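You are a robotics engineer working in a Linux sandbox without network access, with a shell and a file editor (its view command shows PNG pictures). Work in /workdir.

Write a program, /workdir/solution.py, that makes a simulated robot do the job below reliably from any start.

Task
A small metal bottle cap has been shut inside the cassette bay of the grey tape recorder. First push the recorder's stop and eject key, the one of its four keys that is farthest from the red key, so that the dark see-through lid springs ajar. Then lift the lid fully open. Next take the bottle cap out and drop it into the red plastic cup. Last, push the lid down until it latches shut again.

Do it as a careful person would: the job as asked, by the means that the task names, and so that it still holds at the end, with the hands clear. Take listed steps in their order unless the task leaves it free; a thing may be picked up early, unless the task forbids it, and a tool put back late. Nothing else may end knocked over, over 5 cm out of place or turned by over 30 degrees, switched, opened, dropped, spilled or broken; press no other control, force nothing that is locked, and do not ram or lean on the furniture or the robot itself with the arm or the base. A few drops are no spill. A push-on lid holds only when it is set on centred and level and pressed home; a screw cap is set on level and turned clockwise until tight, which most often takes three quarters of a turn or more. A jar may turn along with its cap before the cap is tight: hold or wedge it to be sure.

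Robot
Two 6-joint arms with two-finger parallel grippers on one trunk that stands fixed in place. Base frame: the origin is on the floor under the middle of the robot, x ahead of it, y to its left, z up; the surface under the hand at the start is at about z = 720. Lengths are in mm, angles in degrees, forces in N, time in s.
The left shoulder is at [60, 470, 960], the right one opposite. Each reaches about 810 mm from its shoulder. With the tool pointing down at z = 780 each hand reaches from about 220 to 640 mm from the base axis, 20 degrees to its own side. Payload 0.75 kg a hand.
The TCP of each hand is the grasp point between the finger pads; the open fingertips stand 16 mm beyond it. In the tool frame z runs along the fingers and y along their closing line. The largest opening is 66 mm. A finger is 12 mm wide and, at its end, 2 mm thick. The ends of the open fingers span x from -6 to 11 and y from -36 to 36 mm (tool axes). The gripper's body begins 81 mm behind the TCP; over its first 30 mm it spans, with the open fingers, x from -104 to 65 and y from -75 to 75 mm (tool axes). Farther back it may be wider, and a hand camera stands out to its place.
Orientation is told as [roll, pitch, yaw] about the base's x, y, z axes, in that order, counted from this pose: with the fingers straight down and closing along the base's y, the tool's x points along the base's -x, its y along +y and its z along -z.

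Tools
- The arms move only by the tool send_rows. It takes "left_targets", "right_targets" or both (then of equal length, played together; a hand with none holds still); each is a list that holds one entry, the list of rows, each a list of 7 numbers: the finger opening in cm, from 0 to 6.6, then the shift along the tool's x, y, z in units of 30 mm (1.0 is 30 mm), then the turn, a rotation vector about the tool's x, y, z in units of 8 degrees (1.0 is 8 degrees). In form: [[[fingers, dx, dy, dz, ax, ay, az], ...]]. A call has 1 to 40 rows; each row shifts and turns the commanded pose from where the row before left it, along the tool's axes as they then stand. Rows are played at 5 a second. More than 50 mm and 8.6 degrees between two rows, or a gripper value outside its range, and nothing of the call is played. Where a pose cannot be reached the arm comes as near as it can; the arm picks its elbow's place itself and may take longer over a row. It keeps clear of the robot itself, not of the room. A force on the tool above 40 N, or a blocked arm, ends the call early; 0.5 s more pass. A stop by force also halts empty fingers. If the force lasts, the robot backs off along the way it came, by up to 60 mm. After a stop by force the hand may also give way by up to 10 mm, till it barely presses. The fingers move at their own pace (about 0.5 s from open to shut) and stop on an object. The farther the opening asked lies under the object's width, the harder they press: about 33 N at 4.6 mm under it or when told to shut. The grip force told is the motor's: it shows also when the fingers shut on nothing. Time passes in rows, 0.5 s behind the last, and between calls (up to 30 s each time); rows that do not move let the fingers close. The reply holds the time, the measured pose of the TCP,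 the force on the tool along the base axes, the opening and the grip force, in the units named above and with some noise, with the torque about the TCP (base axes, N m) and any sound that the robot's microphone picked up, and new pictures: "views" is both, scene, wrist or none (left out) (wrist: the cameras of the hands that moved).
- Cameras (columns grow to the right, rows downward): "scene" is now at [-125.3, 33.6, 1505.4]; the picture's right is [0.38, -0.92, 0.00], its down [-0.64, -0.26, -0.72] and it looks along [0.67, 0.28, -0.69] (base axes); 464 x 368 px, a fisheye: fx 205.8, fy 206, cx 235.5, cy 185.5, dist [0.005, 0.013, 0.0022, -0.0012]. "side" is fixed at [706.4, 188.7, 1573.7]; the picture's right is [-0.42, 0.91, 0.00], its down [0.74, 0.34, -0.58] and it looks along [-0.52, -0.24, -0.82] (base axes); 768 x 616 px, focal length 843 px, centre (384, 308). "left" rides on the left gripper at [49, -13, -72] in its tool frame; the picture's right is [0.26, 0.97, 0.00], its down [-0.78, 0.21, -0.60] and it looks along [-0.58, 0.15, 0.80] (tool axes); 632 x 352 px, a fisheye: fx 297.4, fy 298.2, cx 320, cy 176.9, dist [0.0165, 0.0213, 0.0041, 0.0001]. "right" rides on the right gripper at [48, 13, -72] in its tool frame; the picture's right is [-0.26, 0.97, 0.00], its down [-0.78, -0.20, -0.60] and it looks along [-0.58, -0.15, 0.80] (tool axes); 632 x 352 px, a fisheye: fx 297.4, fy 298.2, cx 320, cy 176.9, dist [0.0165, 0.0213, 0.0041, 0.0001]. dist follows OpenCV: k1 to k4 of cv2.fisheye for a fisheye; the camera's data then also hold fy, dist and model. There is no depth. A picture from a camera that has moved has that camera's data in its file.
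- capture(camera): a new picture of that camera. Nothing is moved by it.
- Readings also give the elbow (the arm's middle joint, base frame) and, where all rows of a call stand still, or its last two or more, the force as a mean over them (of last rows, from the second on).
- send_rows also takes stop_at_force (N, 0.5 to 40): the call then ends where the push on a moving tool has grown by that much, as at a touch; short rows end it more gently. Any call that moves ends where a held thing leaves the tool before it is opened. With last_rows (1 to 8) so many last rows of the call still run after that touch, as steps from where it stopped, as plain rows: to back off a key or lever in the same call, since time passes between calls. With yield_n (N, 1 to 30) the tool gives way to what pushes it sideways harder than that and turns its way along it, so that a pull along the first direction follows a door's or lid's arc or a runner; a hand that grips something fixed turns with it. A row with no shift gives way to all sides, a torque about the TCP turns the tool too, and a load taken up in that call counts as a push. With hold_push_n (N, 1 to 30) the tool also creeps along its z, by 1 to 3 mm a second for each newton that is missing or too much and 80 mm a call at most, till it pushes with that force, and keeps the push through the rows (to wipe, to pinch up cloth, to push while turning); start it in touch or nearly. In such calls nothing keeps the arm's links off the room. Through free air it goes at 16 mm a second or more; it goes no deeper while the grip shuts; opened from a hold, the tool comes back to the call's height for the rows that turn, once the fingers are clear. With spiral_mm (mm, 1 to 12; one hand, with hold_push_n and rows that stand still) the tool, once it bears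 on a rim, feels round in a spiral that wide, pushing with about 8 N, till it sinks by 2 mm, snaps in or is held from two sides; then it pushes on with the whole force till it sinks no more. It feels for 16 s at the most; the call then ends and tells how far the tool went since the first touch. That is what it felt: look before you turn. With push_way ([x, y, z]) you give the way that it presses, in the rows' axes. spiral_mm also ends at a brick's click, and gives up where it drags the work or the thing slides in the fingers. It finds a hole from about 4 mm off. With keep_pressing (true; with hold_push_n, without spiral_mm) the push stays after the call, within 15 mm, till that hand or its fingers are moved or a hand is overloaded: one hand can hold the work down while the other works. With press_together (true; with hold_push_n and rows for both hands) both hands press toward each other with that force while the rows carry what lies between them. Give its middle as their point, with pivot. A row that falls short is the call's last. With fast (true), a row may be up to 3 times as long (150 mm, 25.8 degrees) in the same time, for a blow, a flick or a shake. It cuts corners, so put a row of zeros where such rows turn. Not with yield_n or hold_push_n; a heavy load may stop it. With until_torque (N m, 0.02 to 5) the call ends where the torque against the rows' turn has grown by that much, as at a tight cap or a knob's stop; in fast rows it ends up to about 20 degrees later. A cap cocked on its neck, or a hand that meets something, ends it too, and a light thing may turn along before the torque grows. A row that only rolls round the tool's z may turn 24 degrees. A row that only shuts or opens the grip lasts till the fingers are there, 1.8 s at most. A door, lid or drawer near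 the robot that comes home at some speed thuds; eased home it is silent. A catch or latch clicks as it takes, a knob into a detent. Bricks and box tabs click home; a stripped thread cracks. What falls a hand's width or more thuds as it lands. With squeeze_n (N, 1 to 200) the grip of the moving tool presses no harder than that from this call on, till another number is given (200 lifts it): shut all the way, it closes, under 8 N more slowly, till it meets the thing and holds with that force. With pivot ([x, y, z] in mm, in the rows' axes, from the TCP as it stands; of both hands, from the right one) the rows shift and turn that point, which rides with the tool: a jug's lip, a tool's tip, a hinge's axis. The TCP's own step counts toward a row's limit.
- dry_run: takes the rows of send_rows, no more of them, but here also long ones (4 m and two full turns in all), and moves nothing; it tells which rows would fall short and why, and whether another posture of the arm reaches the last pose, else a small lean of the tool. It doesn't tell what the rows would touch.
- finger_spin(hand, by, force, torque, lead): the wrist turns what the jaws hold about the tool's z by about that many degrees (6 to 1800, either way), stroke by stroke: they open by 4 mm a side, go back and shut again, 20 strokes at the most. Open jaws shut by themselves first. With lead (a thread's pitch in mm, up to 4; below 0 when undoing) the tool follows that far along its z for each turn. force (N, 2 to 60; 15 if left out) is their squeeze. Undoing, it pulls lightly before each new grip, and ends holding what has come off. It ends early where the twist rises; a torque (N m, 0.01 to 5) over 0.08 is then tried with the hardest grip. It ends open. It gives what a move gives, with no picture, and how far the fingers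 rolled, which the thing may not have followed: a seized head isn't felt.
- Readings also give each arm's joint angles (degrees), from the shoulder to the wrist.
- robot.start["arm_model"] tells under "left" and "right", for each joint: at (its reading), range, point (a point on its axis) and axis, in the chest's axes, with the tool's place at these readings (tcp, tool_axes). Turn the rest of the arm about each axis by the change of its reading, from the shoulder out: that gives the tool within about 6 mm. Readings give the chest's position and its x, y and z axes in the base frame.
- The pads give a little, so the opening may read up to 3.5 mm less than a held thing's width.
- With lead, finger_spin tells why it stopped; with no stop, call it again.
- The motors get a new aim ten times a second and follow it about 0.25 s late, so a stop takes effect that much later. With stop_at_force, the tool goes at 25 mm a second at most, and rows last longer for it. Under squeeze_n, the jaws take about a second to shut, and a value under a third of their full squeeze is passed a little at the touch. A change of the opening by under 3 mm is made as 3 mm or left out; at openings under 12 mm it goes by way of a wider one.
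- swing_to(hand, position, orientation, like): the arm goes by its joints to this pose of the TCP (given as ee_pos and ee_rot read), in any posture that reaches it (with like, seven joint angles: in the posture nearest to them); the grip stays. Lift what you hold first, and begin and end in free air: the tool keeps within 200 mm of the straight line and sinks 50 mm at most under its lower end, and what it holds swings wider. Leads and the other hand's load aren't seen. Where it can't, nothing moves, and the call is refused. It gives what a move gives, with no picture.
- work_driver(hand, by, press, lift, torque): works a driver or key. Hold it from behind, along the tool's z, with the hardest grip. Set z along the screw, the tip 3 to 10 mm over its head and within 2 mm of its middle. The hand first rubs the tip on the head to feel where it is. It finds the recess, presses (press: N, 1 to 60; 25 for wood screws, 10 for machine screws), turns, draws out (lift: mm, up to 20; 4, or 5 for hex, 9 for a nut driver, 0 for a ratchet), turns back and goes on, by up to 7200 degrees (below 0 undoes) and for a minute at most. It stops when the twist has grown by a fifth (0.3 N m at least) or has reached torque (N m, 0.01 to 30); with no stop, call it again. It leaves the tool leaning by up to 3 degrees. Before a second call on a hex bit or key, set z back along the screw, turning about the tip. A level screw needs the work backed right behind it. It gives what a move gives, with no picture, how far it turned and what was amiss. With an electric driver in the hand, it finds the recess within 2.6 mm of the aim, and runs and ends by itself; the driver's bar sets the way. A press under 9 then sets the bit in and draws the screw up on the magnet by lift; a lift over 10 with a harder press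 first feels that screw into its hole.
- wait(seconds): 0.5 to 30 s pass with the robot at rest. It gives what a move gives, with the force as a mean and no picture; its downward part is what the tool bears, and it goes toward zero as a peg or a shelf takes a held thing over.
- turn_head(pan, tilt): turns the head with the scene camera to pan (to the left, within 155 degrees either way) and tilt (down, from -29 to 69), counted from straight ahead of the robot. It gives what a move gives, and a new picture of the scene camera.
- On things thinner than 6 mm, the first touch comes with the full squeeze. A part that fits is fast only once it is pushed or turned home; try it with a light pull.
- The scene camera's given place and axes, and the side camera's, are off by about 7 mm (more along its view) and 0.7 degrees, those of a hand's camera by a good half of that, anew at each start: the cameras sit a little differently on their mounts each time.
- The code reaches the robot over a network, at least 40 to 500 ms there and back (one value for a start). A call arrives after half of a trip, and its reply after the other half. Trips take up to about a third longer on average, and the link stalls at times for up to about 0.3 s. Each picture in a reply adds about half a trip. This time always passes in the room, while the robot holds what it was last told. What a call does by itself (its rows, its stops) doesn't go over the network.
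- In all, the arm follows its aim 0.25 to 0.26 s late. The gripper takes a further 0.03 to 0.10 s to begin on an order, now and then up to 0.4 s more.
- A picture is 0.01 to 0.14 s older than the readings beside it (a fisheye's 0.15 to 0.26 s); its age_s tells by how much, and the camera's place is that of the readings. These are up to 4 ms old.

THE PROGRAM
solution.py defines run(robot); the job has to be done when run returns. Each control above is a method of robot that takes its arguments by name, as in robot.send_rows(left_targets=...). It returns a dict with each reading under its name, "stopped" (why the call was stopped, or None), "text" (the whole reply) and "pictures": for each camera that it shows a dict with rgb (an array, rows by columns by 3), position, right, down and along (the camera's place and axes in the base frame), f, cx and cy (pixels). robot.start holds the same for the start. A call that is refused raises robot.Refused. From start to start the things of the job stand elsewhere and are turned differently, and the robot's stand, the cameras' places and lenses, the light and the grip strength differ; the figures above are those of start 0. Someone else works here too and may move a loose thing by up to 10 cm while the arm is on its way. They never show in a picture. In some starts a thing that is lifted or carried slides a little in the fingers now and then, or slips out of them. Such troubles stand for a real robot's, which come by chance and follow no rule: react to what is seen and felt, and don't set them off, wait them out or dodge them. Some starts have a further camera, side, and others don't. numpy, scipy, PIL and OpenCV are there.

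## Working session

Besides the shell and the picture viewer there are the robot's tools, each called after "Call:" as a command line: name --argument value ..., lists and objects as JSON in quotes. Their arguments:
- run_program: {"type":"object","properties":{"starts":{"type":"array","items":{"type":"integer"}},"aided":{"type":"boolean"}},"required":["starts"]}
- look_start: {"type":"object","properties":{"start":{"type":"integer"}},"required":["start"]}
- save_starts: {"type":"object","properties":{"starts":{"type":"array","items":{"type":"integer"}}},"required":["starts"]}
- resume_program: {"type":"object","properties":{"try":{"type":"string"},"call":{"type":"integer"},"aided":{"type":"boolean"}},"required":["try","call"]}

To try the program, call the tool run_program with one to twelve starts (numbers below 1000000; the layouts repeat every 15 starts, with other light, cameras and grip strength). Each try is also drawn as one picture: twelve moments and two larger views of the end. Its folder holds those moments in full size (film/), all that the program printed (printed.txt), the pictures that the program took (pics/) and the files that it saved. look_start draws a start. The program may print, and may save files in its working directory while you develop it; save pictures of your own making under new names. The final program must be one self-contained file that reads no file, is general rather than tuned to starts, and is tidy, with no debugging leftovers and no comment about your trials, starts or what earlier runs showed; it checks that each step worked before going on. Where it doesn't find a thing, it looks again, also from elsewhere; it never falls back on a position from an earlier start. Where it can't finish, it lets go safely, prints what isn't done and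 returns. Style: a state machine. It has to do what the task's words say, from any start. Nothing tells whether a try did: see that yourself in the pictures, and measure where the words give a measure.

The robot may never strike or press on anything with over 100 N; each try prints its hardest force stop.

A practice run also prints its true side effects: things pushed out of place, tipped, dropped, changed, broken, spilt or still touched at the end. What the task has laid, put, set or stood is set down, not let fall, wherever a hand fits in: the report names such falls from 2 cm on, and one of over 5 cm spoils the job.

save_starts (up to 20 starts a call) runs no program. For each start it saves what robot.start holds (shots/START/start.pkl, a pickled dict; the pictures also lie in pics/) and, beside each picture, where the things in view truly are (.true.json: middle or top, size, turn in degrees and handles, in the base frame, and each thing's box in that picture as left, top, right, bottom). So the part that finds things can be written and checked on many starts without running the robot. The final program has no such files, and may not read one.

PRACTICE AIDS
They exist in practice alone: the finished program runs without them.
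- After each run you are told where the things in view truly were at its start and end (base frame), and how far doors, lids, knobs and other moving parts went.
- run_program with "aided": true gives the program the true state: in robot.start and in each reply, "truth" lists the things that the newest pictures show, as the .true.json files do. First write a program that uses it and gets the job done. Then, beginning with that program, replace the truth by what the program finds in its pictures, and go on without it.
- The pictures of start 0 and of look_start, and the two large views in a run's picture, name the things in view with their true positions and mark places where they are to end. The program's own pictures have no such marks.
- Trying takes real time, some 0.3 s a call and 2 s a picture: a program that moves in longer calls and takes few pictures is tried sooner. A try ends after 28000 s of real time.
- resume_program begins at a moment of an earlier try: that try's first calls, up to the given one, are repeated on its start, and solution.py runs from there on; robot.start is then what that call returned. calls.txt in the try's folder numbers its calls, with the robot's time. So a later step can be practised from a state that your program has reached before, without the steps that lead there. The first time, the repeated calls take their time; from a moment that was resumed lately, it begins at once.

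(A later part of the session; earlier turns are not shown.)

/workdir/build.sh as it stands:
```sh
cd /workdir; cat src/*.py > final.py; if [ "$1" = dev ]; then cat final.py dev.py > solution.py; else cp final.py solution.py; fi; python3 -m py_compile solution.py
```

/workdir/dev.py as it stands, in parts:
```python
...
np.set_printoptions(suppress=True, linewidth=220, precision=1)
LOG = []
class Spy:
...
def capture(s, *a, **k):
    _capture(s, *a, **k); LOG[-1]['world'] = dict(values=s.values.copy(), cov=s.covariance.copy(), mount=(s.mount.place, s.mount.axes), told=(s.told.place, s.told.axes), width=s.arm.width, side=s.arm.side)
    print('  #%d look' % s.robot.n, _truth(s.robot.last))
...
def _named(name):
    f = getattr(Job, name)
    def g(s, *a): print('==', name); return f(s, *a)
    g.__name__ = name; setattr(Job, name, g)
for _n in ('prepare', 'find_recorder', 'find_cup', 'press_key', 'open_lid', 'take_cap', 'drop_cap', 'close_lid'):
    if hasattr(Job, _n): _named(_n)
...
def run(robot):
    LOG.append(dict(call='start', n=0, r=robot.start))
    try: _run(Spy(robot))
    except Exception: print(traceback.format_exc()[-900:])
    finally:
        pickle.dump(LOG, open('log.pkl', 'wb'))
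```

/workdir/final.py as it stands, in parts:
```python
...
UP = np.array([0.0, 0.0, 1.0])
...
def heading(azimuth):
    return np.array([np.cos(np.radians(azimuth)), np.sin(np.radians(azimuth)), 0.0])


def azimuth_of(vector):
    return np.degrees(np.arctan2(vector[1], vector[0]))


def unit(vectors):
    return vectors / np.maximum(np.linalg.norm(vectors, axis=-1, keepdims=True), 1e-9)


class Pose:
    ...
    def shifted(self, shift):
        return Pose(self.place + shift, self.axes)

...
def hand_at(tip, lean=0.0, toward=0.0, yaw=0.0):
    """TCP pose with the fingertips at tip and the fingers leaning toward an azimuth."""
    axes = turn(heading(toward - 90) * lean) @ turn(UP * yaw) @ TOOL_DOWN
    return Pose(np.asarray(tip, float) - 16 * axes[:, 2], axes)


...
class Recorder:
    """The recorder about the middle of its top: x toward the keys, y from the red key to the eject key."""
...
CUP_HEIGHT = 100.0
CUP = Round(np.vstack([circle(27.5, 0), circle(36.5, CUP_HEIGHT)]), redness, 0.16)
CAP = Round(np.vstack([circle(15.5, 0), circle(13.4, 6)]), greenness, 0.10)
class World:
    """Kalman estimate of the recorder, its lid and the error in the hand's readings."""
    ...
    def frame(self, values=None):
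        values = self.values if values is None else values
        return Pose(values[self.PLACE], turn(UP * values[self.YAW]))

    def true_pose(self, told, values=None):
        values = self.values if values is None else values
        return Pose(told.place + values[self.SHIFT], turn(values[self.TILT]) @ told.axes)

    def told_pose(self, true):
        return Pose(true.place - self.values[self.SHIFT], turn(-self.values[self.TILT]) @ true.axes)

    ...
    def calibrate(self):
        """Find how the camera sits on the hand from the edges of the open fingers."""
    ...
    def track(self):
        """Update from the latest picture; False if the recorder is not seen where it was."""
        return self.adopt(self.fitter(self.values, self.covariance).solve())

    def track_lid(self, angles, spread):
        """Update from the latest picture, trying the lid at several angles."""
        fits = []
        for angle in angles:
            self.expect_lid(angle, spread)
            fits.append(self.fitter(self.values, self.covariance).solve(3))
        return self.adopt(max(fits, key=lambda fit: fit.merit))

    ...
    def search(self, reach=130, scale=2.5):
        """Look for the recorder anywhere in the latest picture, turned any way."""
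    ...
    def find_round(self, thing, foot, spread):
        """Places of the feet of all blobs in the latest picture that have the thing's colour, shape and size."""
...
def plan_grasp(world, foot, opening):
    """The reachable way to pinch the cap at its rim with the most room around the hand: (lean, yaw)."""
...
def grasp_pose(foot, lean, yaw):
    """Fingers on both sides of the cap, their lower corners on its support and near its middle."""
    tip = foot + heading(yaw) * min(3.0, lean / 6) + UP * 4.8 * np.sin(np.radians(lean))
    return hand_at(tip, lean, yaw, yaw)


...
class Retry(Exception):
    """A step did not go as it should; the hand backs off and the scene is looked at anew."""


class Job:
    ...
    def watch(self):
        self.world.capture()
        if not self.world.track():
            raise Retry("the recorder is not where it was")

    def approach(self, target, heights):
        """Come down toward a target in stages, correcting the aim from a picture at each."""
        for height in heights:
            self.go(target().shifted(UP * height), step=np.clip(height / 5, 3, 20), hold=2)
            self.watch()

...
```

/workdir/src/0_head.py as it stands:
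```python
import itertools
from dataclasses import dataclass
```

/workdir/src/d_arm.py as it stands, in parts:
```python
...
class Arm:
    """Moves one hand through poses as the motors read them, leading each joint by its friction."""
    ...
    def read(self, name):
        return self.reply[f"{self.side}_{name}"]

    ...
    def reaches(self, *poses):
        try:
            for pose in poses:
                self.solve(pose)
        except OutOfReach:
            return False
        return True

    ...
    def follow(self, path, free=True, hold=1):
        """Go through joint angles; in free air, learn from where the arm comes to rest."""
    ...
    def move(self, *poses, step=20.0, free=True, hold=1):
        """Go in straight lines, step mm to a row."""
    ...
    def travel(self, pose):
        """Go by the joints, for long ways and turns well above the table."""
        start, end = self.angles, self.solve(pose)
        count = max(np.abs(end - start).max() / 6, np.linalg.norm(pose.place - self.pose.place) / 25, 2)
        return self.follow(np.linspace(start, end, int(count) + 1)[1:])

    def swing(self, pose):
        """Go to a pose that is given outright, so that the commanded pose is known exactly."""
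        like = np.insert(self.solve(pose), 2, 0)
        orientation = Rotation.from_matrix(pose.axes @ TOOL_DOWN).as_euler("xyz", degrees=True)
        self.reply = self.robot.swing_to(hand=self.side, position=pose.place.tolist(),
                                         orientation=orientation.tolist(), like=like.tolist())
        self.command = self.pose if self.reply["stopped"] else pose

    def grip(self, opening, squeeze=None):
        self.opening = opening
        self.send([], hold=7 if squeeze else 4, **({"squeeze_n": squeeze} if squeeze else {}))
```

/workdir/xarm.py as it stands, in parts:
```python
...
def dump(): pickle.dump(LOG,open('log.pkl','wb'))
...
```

View /workdir/v/b.png

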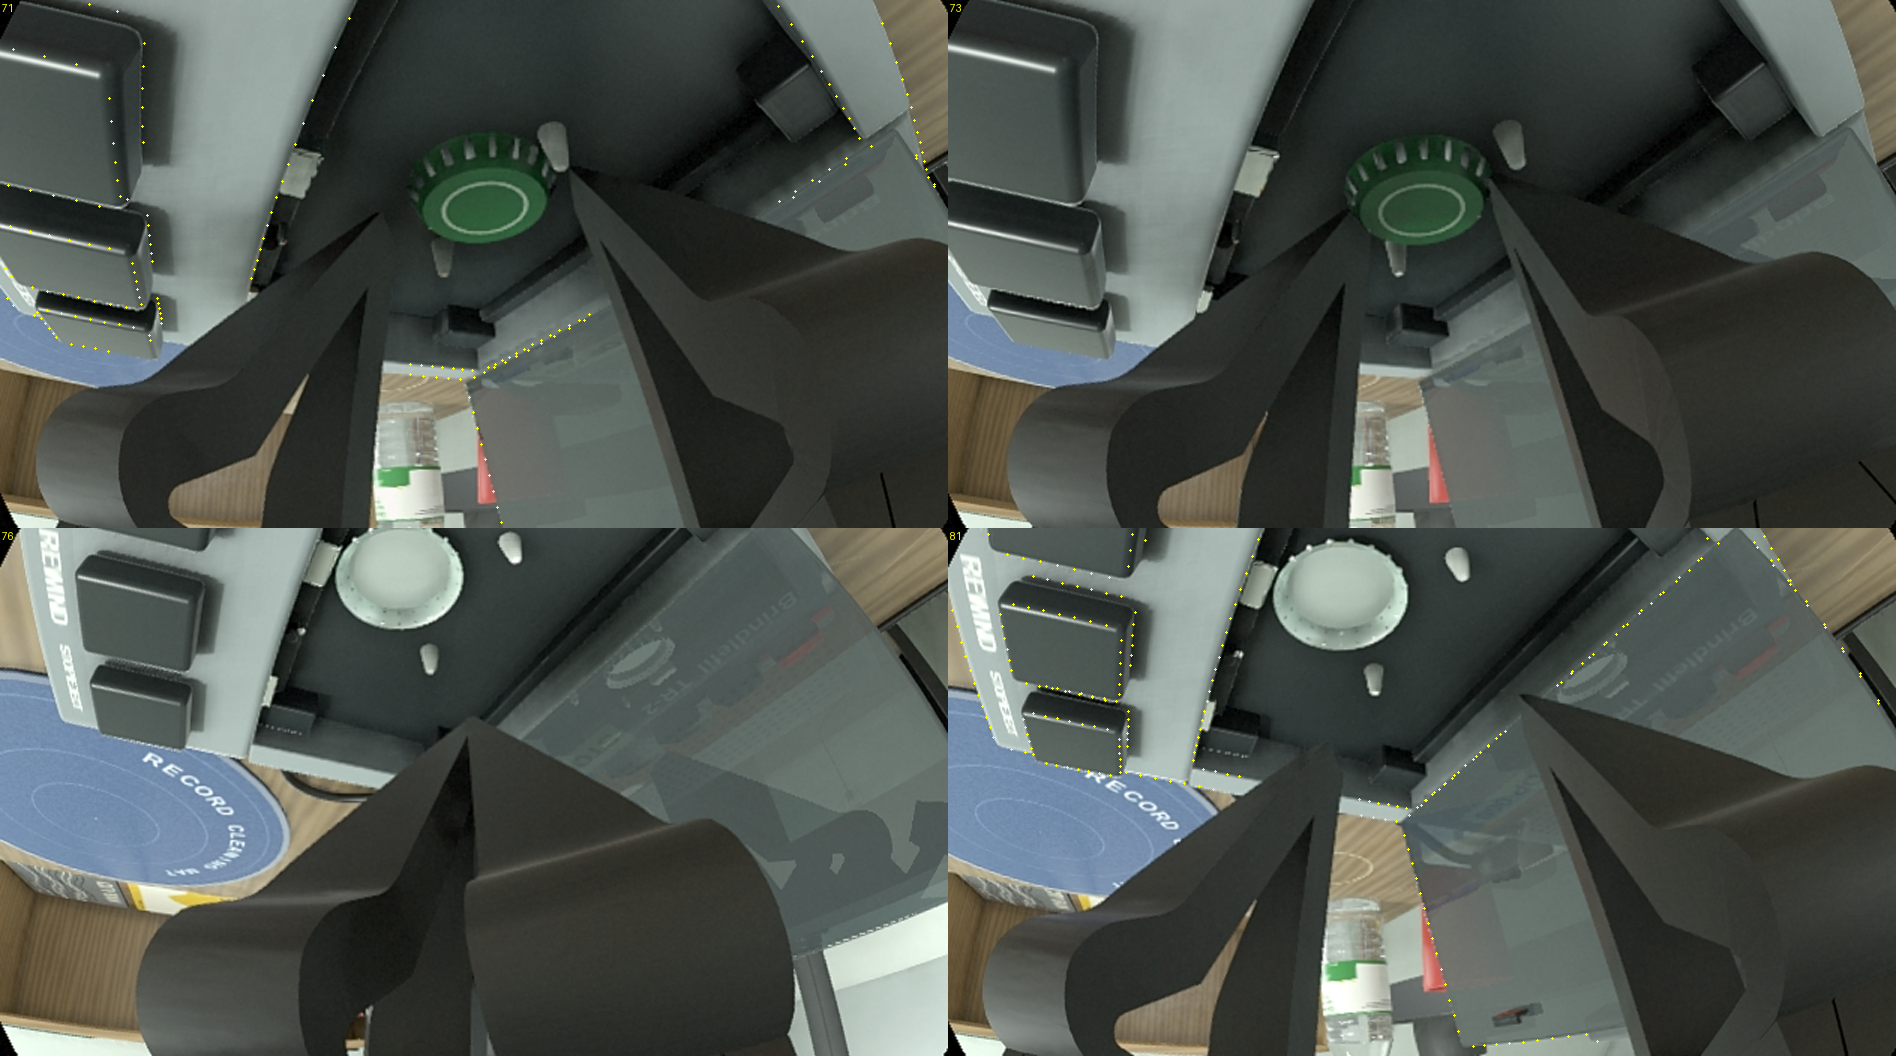

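View /workdir/v/a.png

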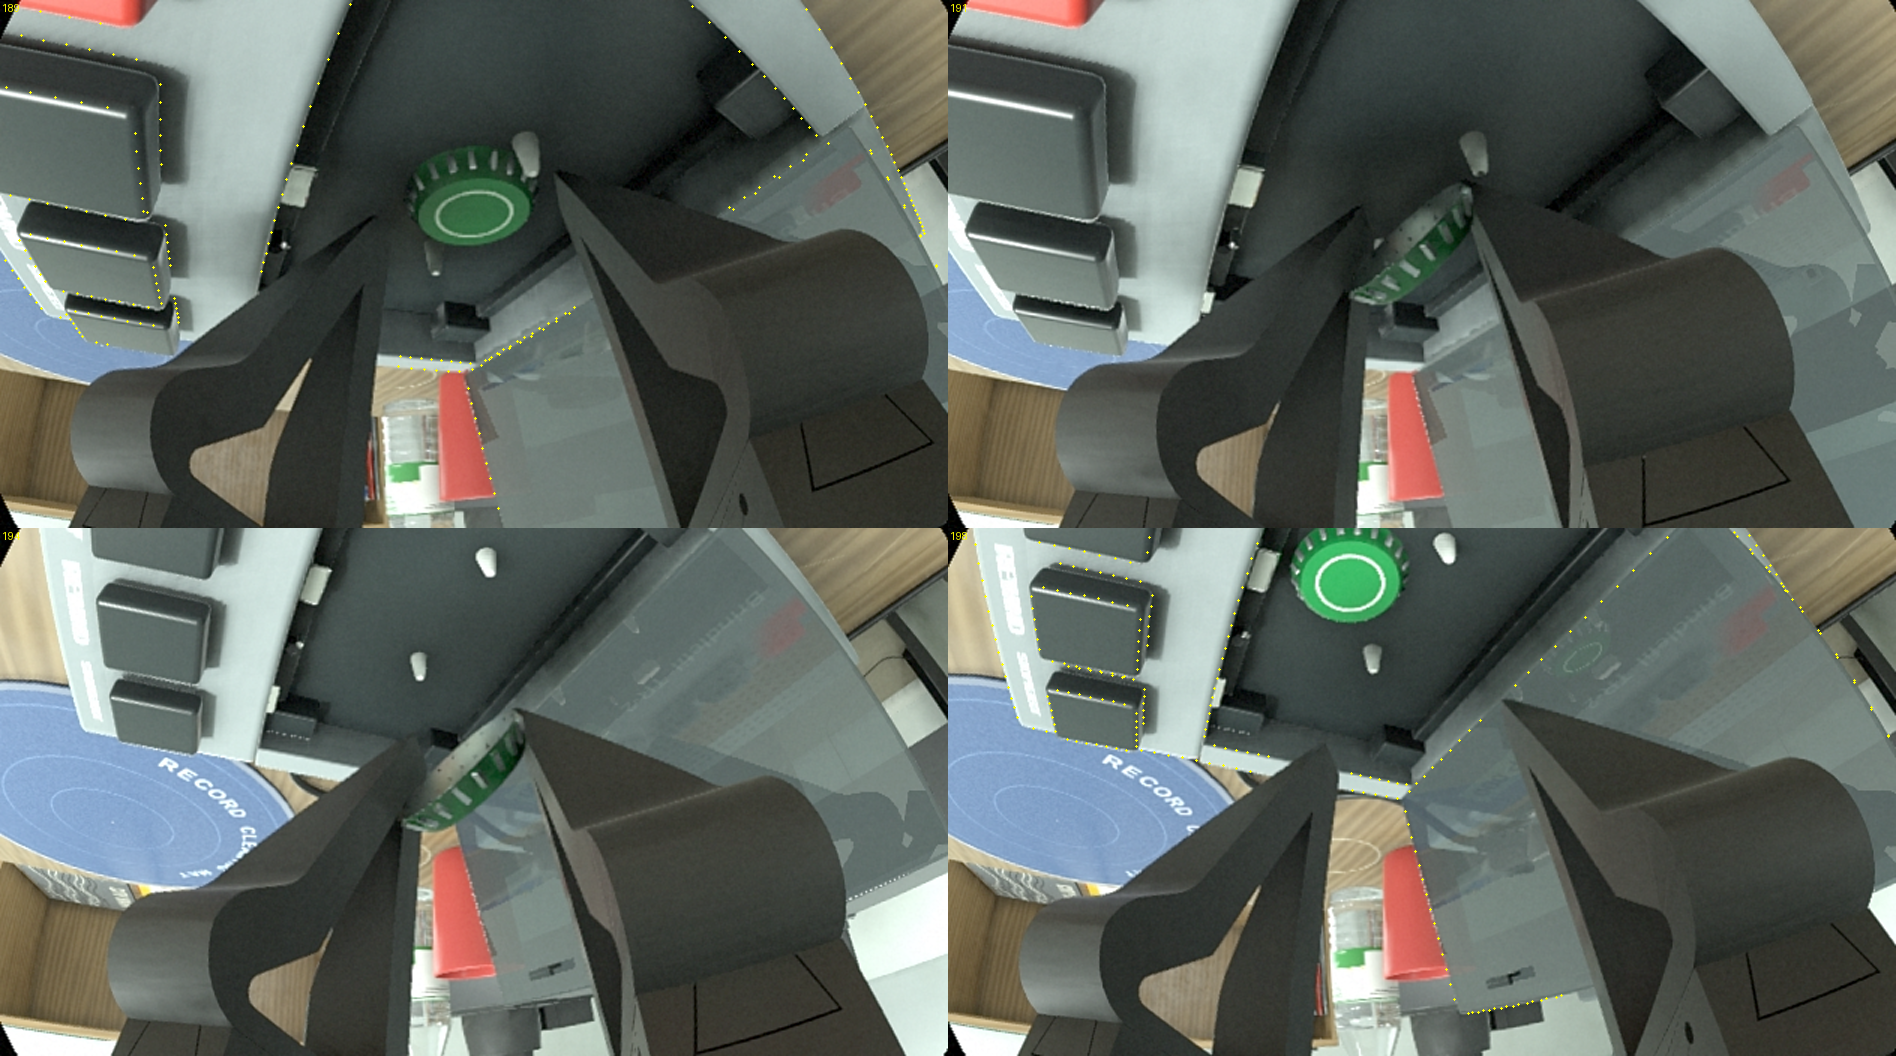

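```bash
cd /workdir && cat > src/g_job.py <<'E'


# ---------------------------------------------------------------- the job

class Retry(Exception):
    """A step did not go as it should; the hand backs off and the scene is looked at anew."""


class Job:
    """The state machine: each state is a method that returns the next one."""
    RECORDER_SURVEYS = [(380, -130), (330, 0), (380, -300), (480, -130), (260, -200), (400, -450)]
    CUP_SURVEYS = [(420, 20), (320, 100), (500, -100), (280, -100), (450, -300)]
    ANY_LID = [0, 12, 30, 50, 70, 85, 99]
    LATCHED, FULLY_OPEN = 4.5, 96.0
    CAP_OPENING = 42.0
    VISITS = 8

    def __init__(self, robot):
        self.robot, self.arm = robot, Arm(robot, "right")
        self.world = World(robot, self.arm)
        self.cup = self.cap = None
        self.carrying = self.cap_lifted = self.cap_in_cup = False

    # ---- moves and looks that the states share

    def hand(self):
        return self.world.true_pose(self.arm.pose)

    def go(self, *poses, **options):
        if not self.arm.move(*map(self.world.told_pose, poses), **options):
            raise Retry("the move was stopped")

    def travel(self, pose):
        if not self.arm.travel(self.world.told_pose(pose)):
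            raise Retry("the move was stopped")

    def watch(self):
        self.world.capture()
        if not self.world.track():
            raise Retry("the recorder is not where it was")

    def watch_lid(self, angles):
        self.world.capture()
        if not self.world.track_lid(angles, 4):
            raise Retry("the recorder is not where it was")

    def approach(self, target, heights):
        """Come down toward a target in stages, correcting the aim from a picture at each."""
        for height in heights:
            self.go(target().shifted(UP * height), step=np.clip(height / 5, 3, 20), hold=2)
            self.watch()

    def press(self, pose, depths):
        """Press straight down, a little harder each time, until something clicks."""
        for depth in depths:
            self.go(pose.shifted(UP * -depth), step=3, free=False)
            if "click" in self.arm.heard:
                return

    def lid_pose(self, angle, radius, above):
        point = Recorder.lid_pose(angle)([radius, 0, above])
        return self.world.frame() * hand_at(point, 10 + 0.45 * angle)

    def holds_cap(self):
        return self.arm.opening == 0 and 15 < self.arm.width < 36

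    def next_step(self):
        if self.cap_in_cup:
            return self.close_lid if self.world.lid > self.LATCHED else self.finish
        if self.cup is None:
            return self.find_cup
        if self.holds_cap():
            return self.drop_cap
        if self.cap_lifted or self.world.lid > self.FULLY_OPEN:
            return self.find_cap
        return self.open_lid if self.world.lid > self.LATCHED else self.press_key

    # ---- states

    def prepare(self):
        Arm(self.robot, "left").move(hand_at([330, 330, 1090]))
        self.arm.swing(hand_at([*self.RECORDER_SURVEYS[0], 1000]))
        self.arm.grip(66)
        self.world.calibrate()
        return self.find_recorder

    def find_recorder(self):
        world = self.world
        for place in self.RECORDER_SURVEYS:
            self.arm.travel(hand_at([*place, 1000]))
            world.capture()
            if world.search():
                break
        else:
            raise Retry("the recorder is not to be seen")
        self.go(world.frame() * hand_at([-70, -10, 190]), hold=2)
        self.watch_lid(self.ANY_LID)
        return self.next_step()

    def find_cup(self):
        world = self.world
        for place in self.CUP_SURVEYS:
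            toward = azimuth_of(np.subtract(place, self.arm.shoulder[:2]))
            self.travel(hand_at([*place, 990], 40, toward, toward + 90))
            world.capture()
            for self.cup in world.find_round(CUP, world.table, 12)[:1]:
                return self.next_step()
        raise Retry("the cup is not to be seen")

    def press_key(self):
        world = self.world
        self.travel(world.frame() * hand_at([-20, 10, 130], yaw=15))
        self.watch()
        toward = azimuth_of(world.frame()(Recorder.EJECT_KEY) - self.arm.shoulder) + 10

        def target():
            return hand_at(world.frame()(Recorder.EJECT_KEY) + heading(toward) * 4 + UP * 2, 24, toward, toward)

        self.approach(target, [75])
        self.arm.grip(0)
        self.approach(target, [40, 15])
        self.press(target(), (5, 9, 13, 17))
        self.go(target().shifted(UP * 70), step=10)
        self.arm.opening = 62
        self.go(world.frame() * hand_at([0, 0, 120]), hold=2)
        self.watch_lid([0, 12])
        return self.next_step()

    def open_lid(self):
        world = self.world

        def target():
            return self.lid_pose(world.lid, 84.2, 6.5)

        self.arm.opening = 62
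        self.approach(target, [55, 28, 12])
        self.go(target(), step=3)
        self.arm.grip(0, squeeze=8)
        try:
            if not 35 < self.arm.width < 45:
                raise Retry("the fingers missed the lid's tab")
            arc = np.linspace(world.lid, 101, 22)[1:]
            self.go(*[self.lid_pose(angle, 84.2, 6.5) for angle in arc], step=8, free=False)
        finally:
            self.arm.grip(62)
        self.go(self.hand().shifted(UP * 45 - 20 * self.hand().axes[:, 2]), step=10)
        self.arm.opening = self.CAP_OPENING
        self.travel(world.frame() * hand_at([20, -25, 125], 15, 100, 110))
        self.watch_lid(self.ANY_LID)
        return self.next_step()

    def find_cap(self):
        world = self.world
        self.arm.opening = self.CAP_OPENING
        self.travel(world.frame() * hand_at([20, -25, 125], 15, 100, 110))
        self.watch()
        for self.cap in world.find_round(CAP, world.values[2] + Recorder.BAY_FLOOR, 2)[:1]:
            return self.take_cap
        for place in [(400, -130), (400, 0), (330, 60), (330, -100), (480, -50)]:
            self.arm.opening = 66
            toward = azimuth_of(np.subtract(place, self.arm.shoulder[:2]))
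            self.travel(hand_at([*place, 980], 35, toward, toward - 165))
            world.capture()
        return None

    def take_cap(self):
        world = self.world
        room, lean, yaw = plan_grasp(world, self.cap, self.CAP_OPENING)
        self.go(grasp_pose(self.cap, lean, yaw).shifted(UP * 100 - 10 * heading(90)))
        for height in (50, 28, 14, 6):
            self.go(grasp_pose(self.cap, lean, yaw).shifted(UP * height), step=np.clip(height / 5, 3, 20), hold=2,
                    free=height > 10)
            self.watch()
            for self.cap in world.find_round(CAP, world.values[2] + Recorder.BAY_FLOOR, 2)[:1]:
                pass
        pose = grasp_pose(self.cap, lean, yaw)
        self.go(pose.shifted(UP * -2), step=3, free=False, hold=2)
        self.arm.grip(0, squeeze=6)
        self.cap_lifted = True
        self.go(pose.shifted(UP * 45), step=5, free=False)
        self.go(world.frame() * hand_at([20, -10, 125], 20, 120, yaw), step=12)
        return self.next_step()

    def drop_cap(self):
        world = self.world

        def over_cup(height):
            tip = self.cup + UP * (CUP_HEIGHT + height)
            toward = azimuth_of(tip - self.arm.shoulder)
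            for lean in range(20, 71, 5):
                pose = hand_at(tip, lean, toward, toward + 160)
                if self.arm.reaches(world.told_pose(pose).shifted(heading(toward) * 15)):
                    return pose
            raise OutOfReach

        self.travel(over_cup(110))
        for height in (100, 60, 30):
            self.go(over_cup(height), step=8, hold=2)
            world.capture()
            cups = world.find_round(CUP, world.table, 8)
            if not cups:
                self.cup = None
                raise Retry("the cup is not where it was")
            self.cup = np.r_[cups[0][:2], world.table]
        self.go(over_cup(15), step=5)
        self.arm.grip(44)
        self.go(over_cup(140), step=10)
        return self.check_cup

    def check_cup(self):
        world = self.world
        self.arm.opening = 66
        toward = azimuth_of(self.cup - self.arm.shoulder)
        for lean in range(25, 71, 5):
            pose = hand_at([0, 0, 0], lean, toward, toward - 165)
            pose = pose.shifted(self.cup + UP * 350 - (pose * world.mount).place)
            if self.arm.reaches(world.told_pose(pose).shifted(heading(toward) * 15)):
                break
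        self.travel(pose)
        world.capture()
        print("in cup", world.find_round(CAP, world.table + 3, 8), world.find_round(CUP, world.table, 8))
        self.cap_in_cup = True
        return self.next_step()

    def close_lid(self):
        world = self.world
        self.arm.opening = 66
        self.travel(world.frame() * hand_at([-70, -10, 190]))
        self.watch_lid(self.ANY_LID)
        self.arm.opening = 0
        behind = self.lid_pose(world.lid, 68, 30)
        self.go(behind.shifted(UP * 70))
        self.go(behind, step=10, hold=2)
        self.watch()
        self.go(*[self.lid_pose(angle, 68, 4) for angle in np.linspace(world.lid, 12, 20)], step=8, free=False)
        self.press(self.lid_pose(0, 68, 4), (0, 5, 10, 15, 20, 26))
        self.go(self.lid_pose(0, 68, 60), world.frame() * hand_at([0, 0, 120]), step=10)
        self.arm.grip(66)
        self.watch_lid([0, 12, 30])
        return self.next_step()

    def back_off(self):
        if not self.holds_cap():
            self.arm.grip(max(self.arm.opening, self.CAP_OPENING))
        hand = self.hand()
        rise = max(self.world.table + 215 - hand.place[2], 20)
        for pull in range(0, 200, 10):
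            pose = hand.shifted(UP * rise + pull * unit((self.arm.shoulder - hand.place) * [1, 1, 0]))
            if self.arm.reaches(self.world.told_pose(pose)):
                break
        self.go(pose, step=10, free=False)
        self.arm.swing(self.arm.pose)
        return self.find_recorder

    def finish(self):
        self.arm.move(self.arm.pose.shifted(UP * 80 - heading(0) * 60))
        print("The cap is in the cup and the lid is latched.")
        return None

    def run(self):
        state, visits = self.prepare, Counter()
        while state:
            visits[state] += 1
            if visits[state] > self.VISITS:
                print("giving up")
                return
            try:
                state = state()
            except (Retry, OutOfReach, self.robot.Refused) as trouble:
                print(f"{state.__name__}: {trouble!r}")
                state = self.back_off


def run(robot):
    Job(robot).run()
E
python3 - <<'E'
p='src/0_head.py'; s=open(p).read()
s=s.replace("import itertools\n","import itertools\nfrom collections import Counter\n"); open(p,'w').write(s)
p='src/d_arm.py'; s=open(p).read()
s=s.replace("return self.follow(np.linspace(start, end, int(count) + 1)[1:])","return self.follow(np.linspace(start, end, int(count) + 1)[1:], hold=2)"); open(p,'w').write(s)
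p='dev.py'; s=open(p).read()
s=s.replace("'take_cap', ","'take_cap', 'find_cap', 'check_cup', 'back_off', 'finish', ")
s=s.replace("""        pickle.dump(LOG, open('log.pkl', 'wb'))""","""        pickle.dump(LOG, open('log.pkl', 'wb'))
        print(' ' * 1900); print(' '.join(STATES))""")
s=s.replace("def g(s, *a): print('==', name); return f(s, *a)","def g(s, *a): print('==', name); STATES.append(name); return f(s, *a)").replace("LOG = []","LOG = []; STATES = []")
open(p,'w').write(s)
E
sh build.sh dev
```

```text
(no output)
```

Call:
run_program --starts '[0,1,2,3,4,5,6,7]' --aided true

```text
start 0: the program ran to its end; ended at 403 s after 151 calls; force stops 0; side effects: crown cap is still touched; picture: runs/013_start0/film.png
truly, at the start (base frame, mm): tape stop and eject button middle [532.0, -79.0, 777.0], slid to -0.0 (shut 0.0, open 4.0); cassette lid middle [466.0, -130.0, 775.0], turned to -0.0 degrees (shut 0.0, open 100.0); plastic cup middle [311.0, 112.0, 770.0], turned 136.0 degrees; lid middle [320.0, 220.0, 930.0], turned 90.0 degrees; recorder plug middle [310.0, -10.0, 754.0], turned 90.0 degrees; water bottle middle [320.0, 220.0, 826.0], turned 90.0 degrees; recorder cord middle [426.0, 2.0, 733.0]; tape record button middle [532.0, -181.0, 777.0], slid to -0.0 (shut 0.0, open 4.0); tape recorder middle [440.0, -130.0, 746.0], turned 90.0 degrees; headphones middle [466.0, -385.0, 758.0], turned -90.0 degrees; tape play button middle [532.0, -147.0, 777.0], slid to -0.0 (shut 0.0, open 4.0); tape rewind button middle [532.0, -113.0, 777.0], slid to -0.0 (shut 0.0, open 4.0); flight case plug middle [310.0, -500.0, 754.0], turned 90.0 degrees; record cleaning mat middle [600.0, 135.0, 721.0], turned 90.0 degrees
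truly, at the end (base frame, mm): tape stop and eject button middle [532.0, -79.0, 777.0], slid to -0.0 (shut 0.0, open 4.0); cassette lid middle [411.0, -130.0, 820.0], turned to 100.0 degrees (shut 0.0, open 100.0); bottle cap middle [306.0, 126.0, 911.0], turned 172.0 degrees; plastic cup middle [311.0, 112.0, 770.0], turned 136.0 degrees; lid middle [320.0, 220.0, 930.0], turned 90.0 degrees; water bottle middle [320.0, 220.0, 826.0], turned 90.0 degrees; recorder plug middle [310.0, -10.0, 754.0], turned 90.0 degrees; recorder cord middle [426.0, 2.0, 733.0]; tape recorder middle [440.0, -130.0, 746.0], turned 90.0 degrees; tape rewind button middle [532.0, -113.0, 777.0], slid to -0.0 (shut 0.0, open 4.0); record cleaning mat middle [600.0, 135.0, 721.0], turned 90.0 degrees; tape play button middle [532.0, -147.0, 777.0], slid to -0.0 (shut 0.0, open 4.0); tape record button middle [532.0, -181.0, 777.0], slid to -0.0 (shut 0.0, open 4.0)
truly, parts that move: tape stop and eject button slides from 0 (shut) to 4 (open) mm: -0 at the start, -0 to 4 on the way, -0 at the end; cassette lid turns from 0 (shut) to 100 (open) degrees: -0 at the start, -0 to 100 on the way, 100 at the end; tape record button slides from 0 (shut) to 4 (open) mm: -0 at the start, -0 to -0 on the way, -0 at the end; tape play button slides from 0 (shut) to 4 (open) mm: -0 at the start, -0 to -0 on the way, -0 at the end; tape rewind button slides from 0 (shut) to 4 (open) mm: -0 at the start, -0 to -0 on the way, -0 at the end
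  
  #149 look  LID 100.0 cap [309, 127, 901] cup [311, 112, 770] der [440, -130, 746]
drop_cap: Retry('the cup is not where it was')
== back_off
  #150 t402 r move [302.3 116.3 934.2] err [-0.6  0.6 -0.2] w 28.8   
giving up
                                                                                                                                                                                                                                                                                                                                                                                                                                                                                                                                                                                                                                                                                                                                                                                                                                                                                                                                                                                                                                                                                                                                                                                                                                                                                                                                                                                                                                                                                                                                                                                                                                                                                                                                                                                                                                                                                                                                                                            
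prepare find_recorder find_cup press_key open_lid find_cap take_cap drop_cap back_off find_recorder find_cup drop_cap back_off find_recorder find_cup drop_cap back_off find_recorder find_cup drop_cap back_off find_recorder find_cup drop_cap back_off find_recorder find_cup drop_cap back_off find_recorder find_cup drop_cap back_off find_recorder find_cup drop_cap back_off

start 1: the program ran to its end; ended at 238 s after 98 calls; force stops 0; side effects: none; picture: runs/013_start1/film.png
truly, at the start (base frame, mm): tape stop and eject button middle [582.0, -129.0, 777.0], slid to -0.0 (shut 0.0, open 4.0); cassette lid middle [516.0, -180.0, 775.0], turned to -0.0 degrees (shut 0.0, open 100.0); plastic cup middle [321.0, 56.0, 770.0], turned -172.0 degrees; lid middle [370.0, 170.0, 930.0], turned 90.0 degrees; water bottle middle [370.0, 170.0, 826.0], turned 90.0 degrees; recorder plug middle [360.0, -60.0, 754.0], turned 90.0 degrees; tape recorder middle [490.0, -180.0, 746.0], turned 90.0 degrees; headphones middle [516.0, -435.0, 758.0], turned -90.0 degrees; tape record button middle [582.0, -231.0, 777.0], slid to -0.0 (shut 0.0, open 4.0); tape play button middle [582.0, -197.0, 777.0], slid to -0.0 (shut 0.0, open 4.0); recorder cord middle [476.0, -48.0, 733.0]; tape rewind button middle [582.0, -163.0, 777.0], slid to -0.0 (shut 0.0, open 4.0); flight case plug middle [360.0, -550.0, 754.0], turned 90.0 degrees
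truly, at the end (base frame, mm): tape stop and eject button middle [581.0, -129.0, 777.0], slid to -0.0 (shut 0.0, open 4.0); cassette lid middle [460.0, -180.0, 820.0], turned to 100.0 degrees (shut 0.0, open 100.0); bottle cap middle [555.0, 131.0, 726.0], turned 41.0 degrees; plastic cup middle [321.0, 56.0, 770.0], turned -172.0 degrees; lid middle [370.0, 170.0, 930.0], turned 90.0 degrees; recorder plug middle [360.0, -60.0, 754.0], turned 90.0 degrees; recorder cord middle [475.0, -48.0, 733.0]; tape rewind button middle [581.0, -163.0, 777.0], slid to -0.0 (shut 0.0, open 4.0); water bottle middle [370.0, 170.0, 826.0], turned 90.0 degrees; tape recorder middle [489.0, -180.0, 746.0], turned 90.0 degrees; tape play button middle [580.0, -197.0, 777.0], slid to -0.0 (shut 0.0, open 4.0); tape record button middle [580.0, -231.0, 777.0], slid to -0.0 (shut 0.0, open 4.0); record cleaning mat middle [650.0, 85.0, 721.0], turned 90.0 degrees; cassette middle [740.0, -160.0, 725.0], turned 81.0 degrees
truly, parts that move: tape stop and eject button slides from 0 (shut) to 4 (open) mm: -0 at the start, -0 to 3.1 on the way, -0 at the end; cassette lid turns from 0 (shut) to 100 (open) degrees: -0 at the start, -0 to 100 on the way, 100 at the end; tape record button slides from 0 (shut) to 4 (open) mm: -0 at the start, -0 to -0 on the way, -0 at the end; tape play button slides from 0 (shut) to 4 (open) mm: -0 at the start, -0 to -0 on the way, -0 at the end; tape rewind button slides from 0 (shut) to 4 (open) mm: -0 at the start, -0 to -0 on the way, -0 at the end
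.8 -0.  -0.5] w 66.0   
  #94 look  LID 100.0 cap [555, 131, 726] cup [321, 56, 770] der [489, -180, 746]
  #95 t235 r move [320.7 -83.  996.7] err [ 0.4  1.3 -0.3] w 66.0   
  #96 look  LID 100.0 cap [555, 131, 726] cup [321, 56, 770] der [489, -180, 746]
  #97 t237 r move [469.6 -32.1 996.7] err [ 0.6 -0.2  0.3] w 66.0   
  #98 look  LID 100.0 cap [555, 131, 726] cup [321, 56, 770] der [489, -180, 746]
                                                                                                                                                                                                                                                                                                                                                                                                                                                                                                                                                                                                                                                                                                                                                                                                                                                                                                                                                                                                                                                                                                                                                                                                                                                                                                                                                                                                                                                                                                                                                                                                                                                                                                                                                                                                                                                                                                                                                                            
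prepare find_recorder find_cup press_key open_lid find_cap take_cap drop_cap back_off find_recorder find_cup drop_cap back_off find_recorder find_cup drop_cap back_off find_recorder find_cap

start 2: the program ran to its end; ended at 340 s after 139 calls; force stops 0; side effects: crown cap is still touched; picture: runs/013_start2/film.png
truly, at the start (base frame, mm): tape stop and eject button middle [532.0, -79.0, 777.0], slid to -0.0 (shut 0.0, open 4.0); cassette lid middle [466.0, -130.0, 775.0], turned to -0.0 degrees (shut 0.0, open 100.0); plastic cup middle [363.0, 100.0, 770.0], turned 1.0 degrees; lid middle [320.0, 220.0, 930.0], turned 90.0 degrees; water bottle middle [320.0, 220.0, 826.0], turned 90.0 degrees; recorder plug middle [310.0, -10.0, 754.0], turned 90.0 degrees; recorder cord middle [426.0, 2.0, 733.0]; tape recorder middle [440.0, -130.0, 746.0], turned 90.0 degrees; tape rewind button middle [532.0, -113.0, 777.0], slid to -0.0 (shut 0.0, open 4.0); tape play button middle [532.0, -147.0, 777.0], slid to -0.0 (shut 0.0, open 4.0); tape record button middle [532.0, -181.0, 777.0], slid to -0.0 (shut 0.0, open 4.0); record cleaning mat middle [600.0, 135.0, 721.0], turned 90.0 degrees; headphones middle [466.0, -385.0, 758.0], turned -90.0 degrees
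truly, at the end (base frame, mm): tape stop and eject button middle [532.0, -79.0, 777.0], slid to -0.0 (shut 0.0, open 4.0); cassette lid middle [412.0, -130.0, 820.0], turned to 99.3 degrees (shut 0.0, open 100.0); bottle cap middle [370.0, 108.0, 929.0], turned 159.0 degrees; plastic cup middle [363.0, 100.0, 770.0], turned 1.0 degrees; lid middle [320.0, 220.0, 930.0], turned 90.0 degrees; water bottle middle [320.0, 220.0, 826.0], turned 90.0 degrees; recorder plug middle [310.0, -10.0, 754.0], turned 90.0 degrees; recorder cord middle [426.0, 2.0, 733.0]; tape recorder middle [440.0, -130.0, 746.0], turned 90.0 degrees; tape rewind button middle [532.0, -113.0, 777.0], slid to -0.0 (shut 0.0, open 4.0); record cleaning mat middle [600.0, 135.0, 721.0], turned 90.0 degrees; tape play button middle [532.0, -147.0, 777.0], slid to -0.0 (shut 0.0, open 4.0); tape record button middle [532.0, -181.0, 777.0], slid to -0.0 (shut 0.0, open 4.0); cassette middle [690.0, -110.0, 725.0], turned 81.0 degrees
truly, parts that move: tape stop and eject button slides from 0 (shut) to 4 (open) mm: -0 at the start, -0 to 3.1 on the way, -0 at the end; cassette lid turns from 0 (shut) to 100 (open) degrees: -0 at the start, -0 to 99.3 on the way, 99.3 at the end; tape rewind button slides from 0 (shut) to 4 (open) mm: -0 at the start, -0 to -0 on the way, -0 at the end; tape play button slides from 0 (shut) to 4 (open) mm: -0 at the start, -0 to -0 on the way, -0 at the end; tape record button slides from 0 (shut) to 4 (open) mm: -0 at the start, -0 to -0 on the way, -0 at the end
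   
  #137 look  LID 99.3 cap [371, 111, 913] cup [363, 100, 770] der [440, -130, 746]
drop_cap: Retry('the cup is not where it was')
== back_off
  #138 t338 r move [363.3  99.5 941.5] err [-0.3 -1.1  3.2] w 29.4   
giving up
                                                                                                                                                                                                                                                                                                                                                                                                                                                                                                                                                                                                                                                                                                                                                                                                                                                                                                                                                                                                                                                                                                                                                                                                                                                                                                                                                                                                                                                                                                                                                                                                                                                                                                                                                                                                                                                                                                                                                                            
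prepare find_recorder find_cup press_key open_lid find_cap take_cap drop_cap back_off find_recorder find_cup drop_cap back_off find_recorder find_cup drop_cap back_off find_recorder find_cup drop_cap back_off find_recorder find_cup drop_cap back_off find_recorder find_cup drop_cap back_off find_recorder find_cup drop_cap back_off find_recorder find_cup drop_cap back_off

start 3: the program ran to its end; ended at 311 s after 127 calls; force stops 0; side effects: none; picture: runs/013_start3/film.png
truly, at the start (base frame, mm): tape stop and eject button middle [582.0, -79.0, 777.0], slid to -0.0 (shut 0.0, open 4.0); cassette lid middle [516.0, -130.0, 775.0], turned to -0.0 degrees (shut 0.0, open 100.0); plastic cup middle [435.0, 133.0, 770.0], turned -88.0 degrees; lid middle [370.0, 220.0, 930.0], turned 90.0 degrees; water bottle middle [370.0, 220.0, 826.0], turned 90.0 degrees; recorder plug middle [360.0, -10.0, 754.0], turned 90.0 degrees; tape recorder middle [490.0, -130.0, 746.0], turned 90.0 degrees; recorder cord middle [476.0, 2.0, 733.0]; tape play button middle [582.0, -147.0, 777.0], slid to -0.0 (shut 0.0, open 4.0); tape record button middle [582.0, -181.0, 777.0], slid to -0.0 (shut 0.0, open 4.0); tape rewind button middle [582.0, -113.0, 777.0], slid to -0.0 (shut 0.0, open 4.0); headphones middle [516.0, -385.0, 758.0], turned -90.0 degrees; flight case plug middle [360.0, -500.0, 754.0], turned 90.0 degrees; record cleaning mat middle [650.0, 135.0, 721.0], turned 90.0 degrees
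truly, at the end (base frame, mm): tape stop and eject button middle [582.0, -79.0, 777.0], slid to -0.0 (shut 0.0, open 4.0); cassette lid middle [461.0, -130.0, 820.0], turned to 100.0 degrees (shut 0.0, open 100.0); bottle cap middle [368.0, -149.0, 775.0], turned 112.0 degrees; plastic cup middle [435.0, 133.0, 770.0], turned -88.0 degrees; tape play button middle [582.0, -147.0, 777.0], slid to -0.0 (shut 0.0, open 4.0); tape record button middle [582.0, -181.0, 777.0], slid to -0.0 (shut 0.0, open 4.0); tape rewind button middle [582.0, -113.0, 777.0], slid to -0.0 (shut 0.0, open 4.0); tape recorder middle [490.0, -130.0, 746.0], turned 90.0 degrees; lid middle [370.0, 220.0, 930.0], turned 90.0 degrees; recorder cord middle [476.0, 2.0, 733.0]; recorder plug middle [360.0, -10.0, 754.0], turned 90.0 degrees; headphones middle [516.0, -385.0, 758.0], turned -90.0 degrees; cassette middle [715.0, -250.0, 725.0], turned 107.0 degrees; cassette middle [740.0, -110.0, 725.0], turned 81.0 degrees; water bottle middle [370.0, 220.0, 826.0], turned 90.0 degrees; sponge middle [730.0, -400.0, 736.0]
truly, parts that move: tape stop and eject button slides from 0 (shut) to 4 (open) mm: -0 at the start, -0 to 4 on the way, -0 at the end; cassette lid turns from 0 (shut) to 100 (open) degrees: -0 at the start, -0 to 100 on the way, 100 at the end; tape play button slides from 0 (shut) to 4 (open) mm: -0 at the start, -0 to -0 on the way, -0 at the end; tape record button slides from 0 (shut) to 4 (open) mm: -0 at the start, -0 to -0 on the way, -0 at the end; tape rewind button slides from 0 (shut) to 4 (open) mm: -0 at the start, -0 to -0 on the way, -0 at the end
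 771.3    0.2  101.3   50.1  -31.     1.6   -0.1   -2.1    1.3] n 295 q 0.65
find_cap: OutOfReach()
== back_off
  #125 grip (66,) {} w 65.7 F 0.1 moved [ 0.3 -0.7 -0.3] 
  #126 t310 r move [ 519.  -162.6  932.7] err [-0.9 -2.  -1.8] w 65.7   
giving up
                                                                                                                                                                                                                                                                                                                                                                                                                                                                                                                                                                                                                                                                                                                                                                                                                                                                                                                                                                                                                                                                                                                                                                                                                                                                                                                                                                                                                                                                                                                                                                                                                                                                                                                                                                                                                                                                                                                                                                            
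prepare find_recorder find_cup press_key open_lid find_cap take_cap drop_cap back_off find_recorder find_cup drop_cap back_off find_recorder find_cup drop_cap back_off find_recorder find_cup drop_cap back_off find_recorder find_cup find_cap back_off find_recorder find_cap back_off find_recorder find_cap back_off find_recorder find_cap back_off

start 4: the program ran to its end; ended at 337 s after 132 calls; force stops 0; side effects: none; picture: runs/013_start4/film.png
truly, at the start (base frame, mm): tape stop and eject button middle [532.0, -79.0, 777.0], slid to -0.0 (shut 0.0, open 4.0); cassette lid middle [466.0, -130.0, 775.0], turned to -0.0 degrees (shut 0.0, open 100.0); plastic cup middle [377.0, 128.0, 770.0], turned 108.0 degrees; lid middle [320.0, 220.0, 930.0], turned 90.0 degrees; water bottle middle [320.0, 220.0, 826.0], turned 90.0 degrees; recorder plug middle [310.0, -10.0, 754.0], turned 90.0 degrees; recorder cord middle [426.0, 2.0, 733.0]; tape record button middle [532.0, -181.0, 777.0], slid to -0.0 (shut 0.0, open 4.0); headphones middle [466.0, -385.0, 758.0], turned -90.0 degrees; tape recorder middle [440.0, -130.0, 746.0], turned 90.0 degrees; tape play button middle [532.0, -147.0, 777.0], slid to -0.0 (shut 0.0, open 4.0); tape rewind button middle [532.0, -113.0, 777.0], slid to -0.0 (shut 0.0, open 4.0); record cleaning mat middle [600.0, 135.0, 721.0], turned 90.0 degrees; flight case plug middle [310.0, -500.0, 754.0], turned 90.0 degrees
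truly, at the end (base frame, mm): tape stop and eject button middle [532.0, -79.0, 777.0], slid to -0.0 (shut 0.0, open 4.0); cassette lid middle [411.0, -130.0, 820.0], turned to 100.0 degrees (shut 0.0, open 100.0); bottle cap middle [569.0, 205.0, 726.0], turned -170.0 degrees; plastic cup middle [377.0, 128.0, 770.0], turned 108.0 degrees; tape record button middle [532.0, -181.0, 777.0], slid to -0.0 (shut 0.0, open 4.0); tape play button middle [532.0, -147.0, 777.0], slid to -0.0 (shut 0.0, open 4.0); tape rewind button middle [532.0, -113.0, 777.0], slid to -0.0 (shut 0.0, open 4.0); tape recorder middle [440.0, -130.0, 746.0], turned 90.0 degrees; lid middle [320.0, 220.0, 930.0], turned 90.0 degrees; recorder cord middle [426.0, 2.0, 733.0]; recorder plug middle [310.0, -10.0, 754.0], turned 90.0 degrees; headphones middle [466.0, -385.0, 758.0], turned -90.0 degrees; cassette middle [665.0, -250.0, 725.0], turned 107.0 degrees; cassette middle [690.0, -110.0, 725.0], turned 81.0 degrees; water bottle middle [320.0, 220.0, 826.0], turned 90.0 degrees; sponge middle [680.0, -400.0, 736.0]
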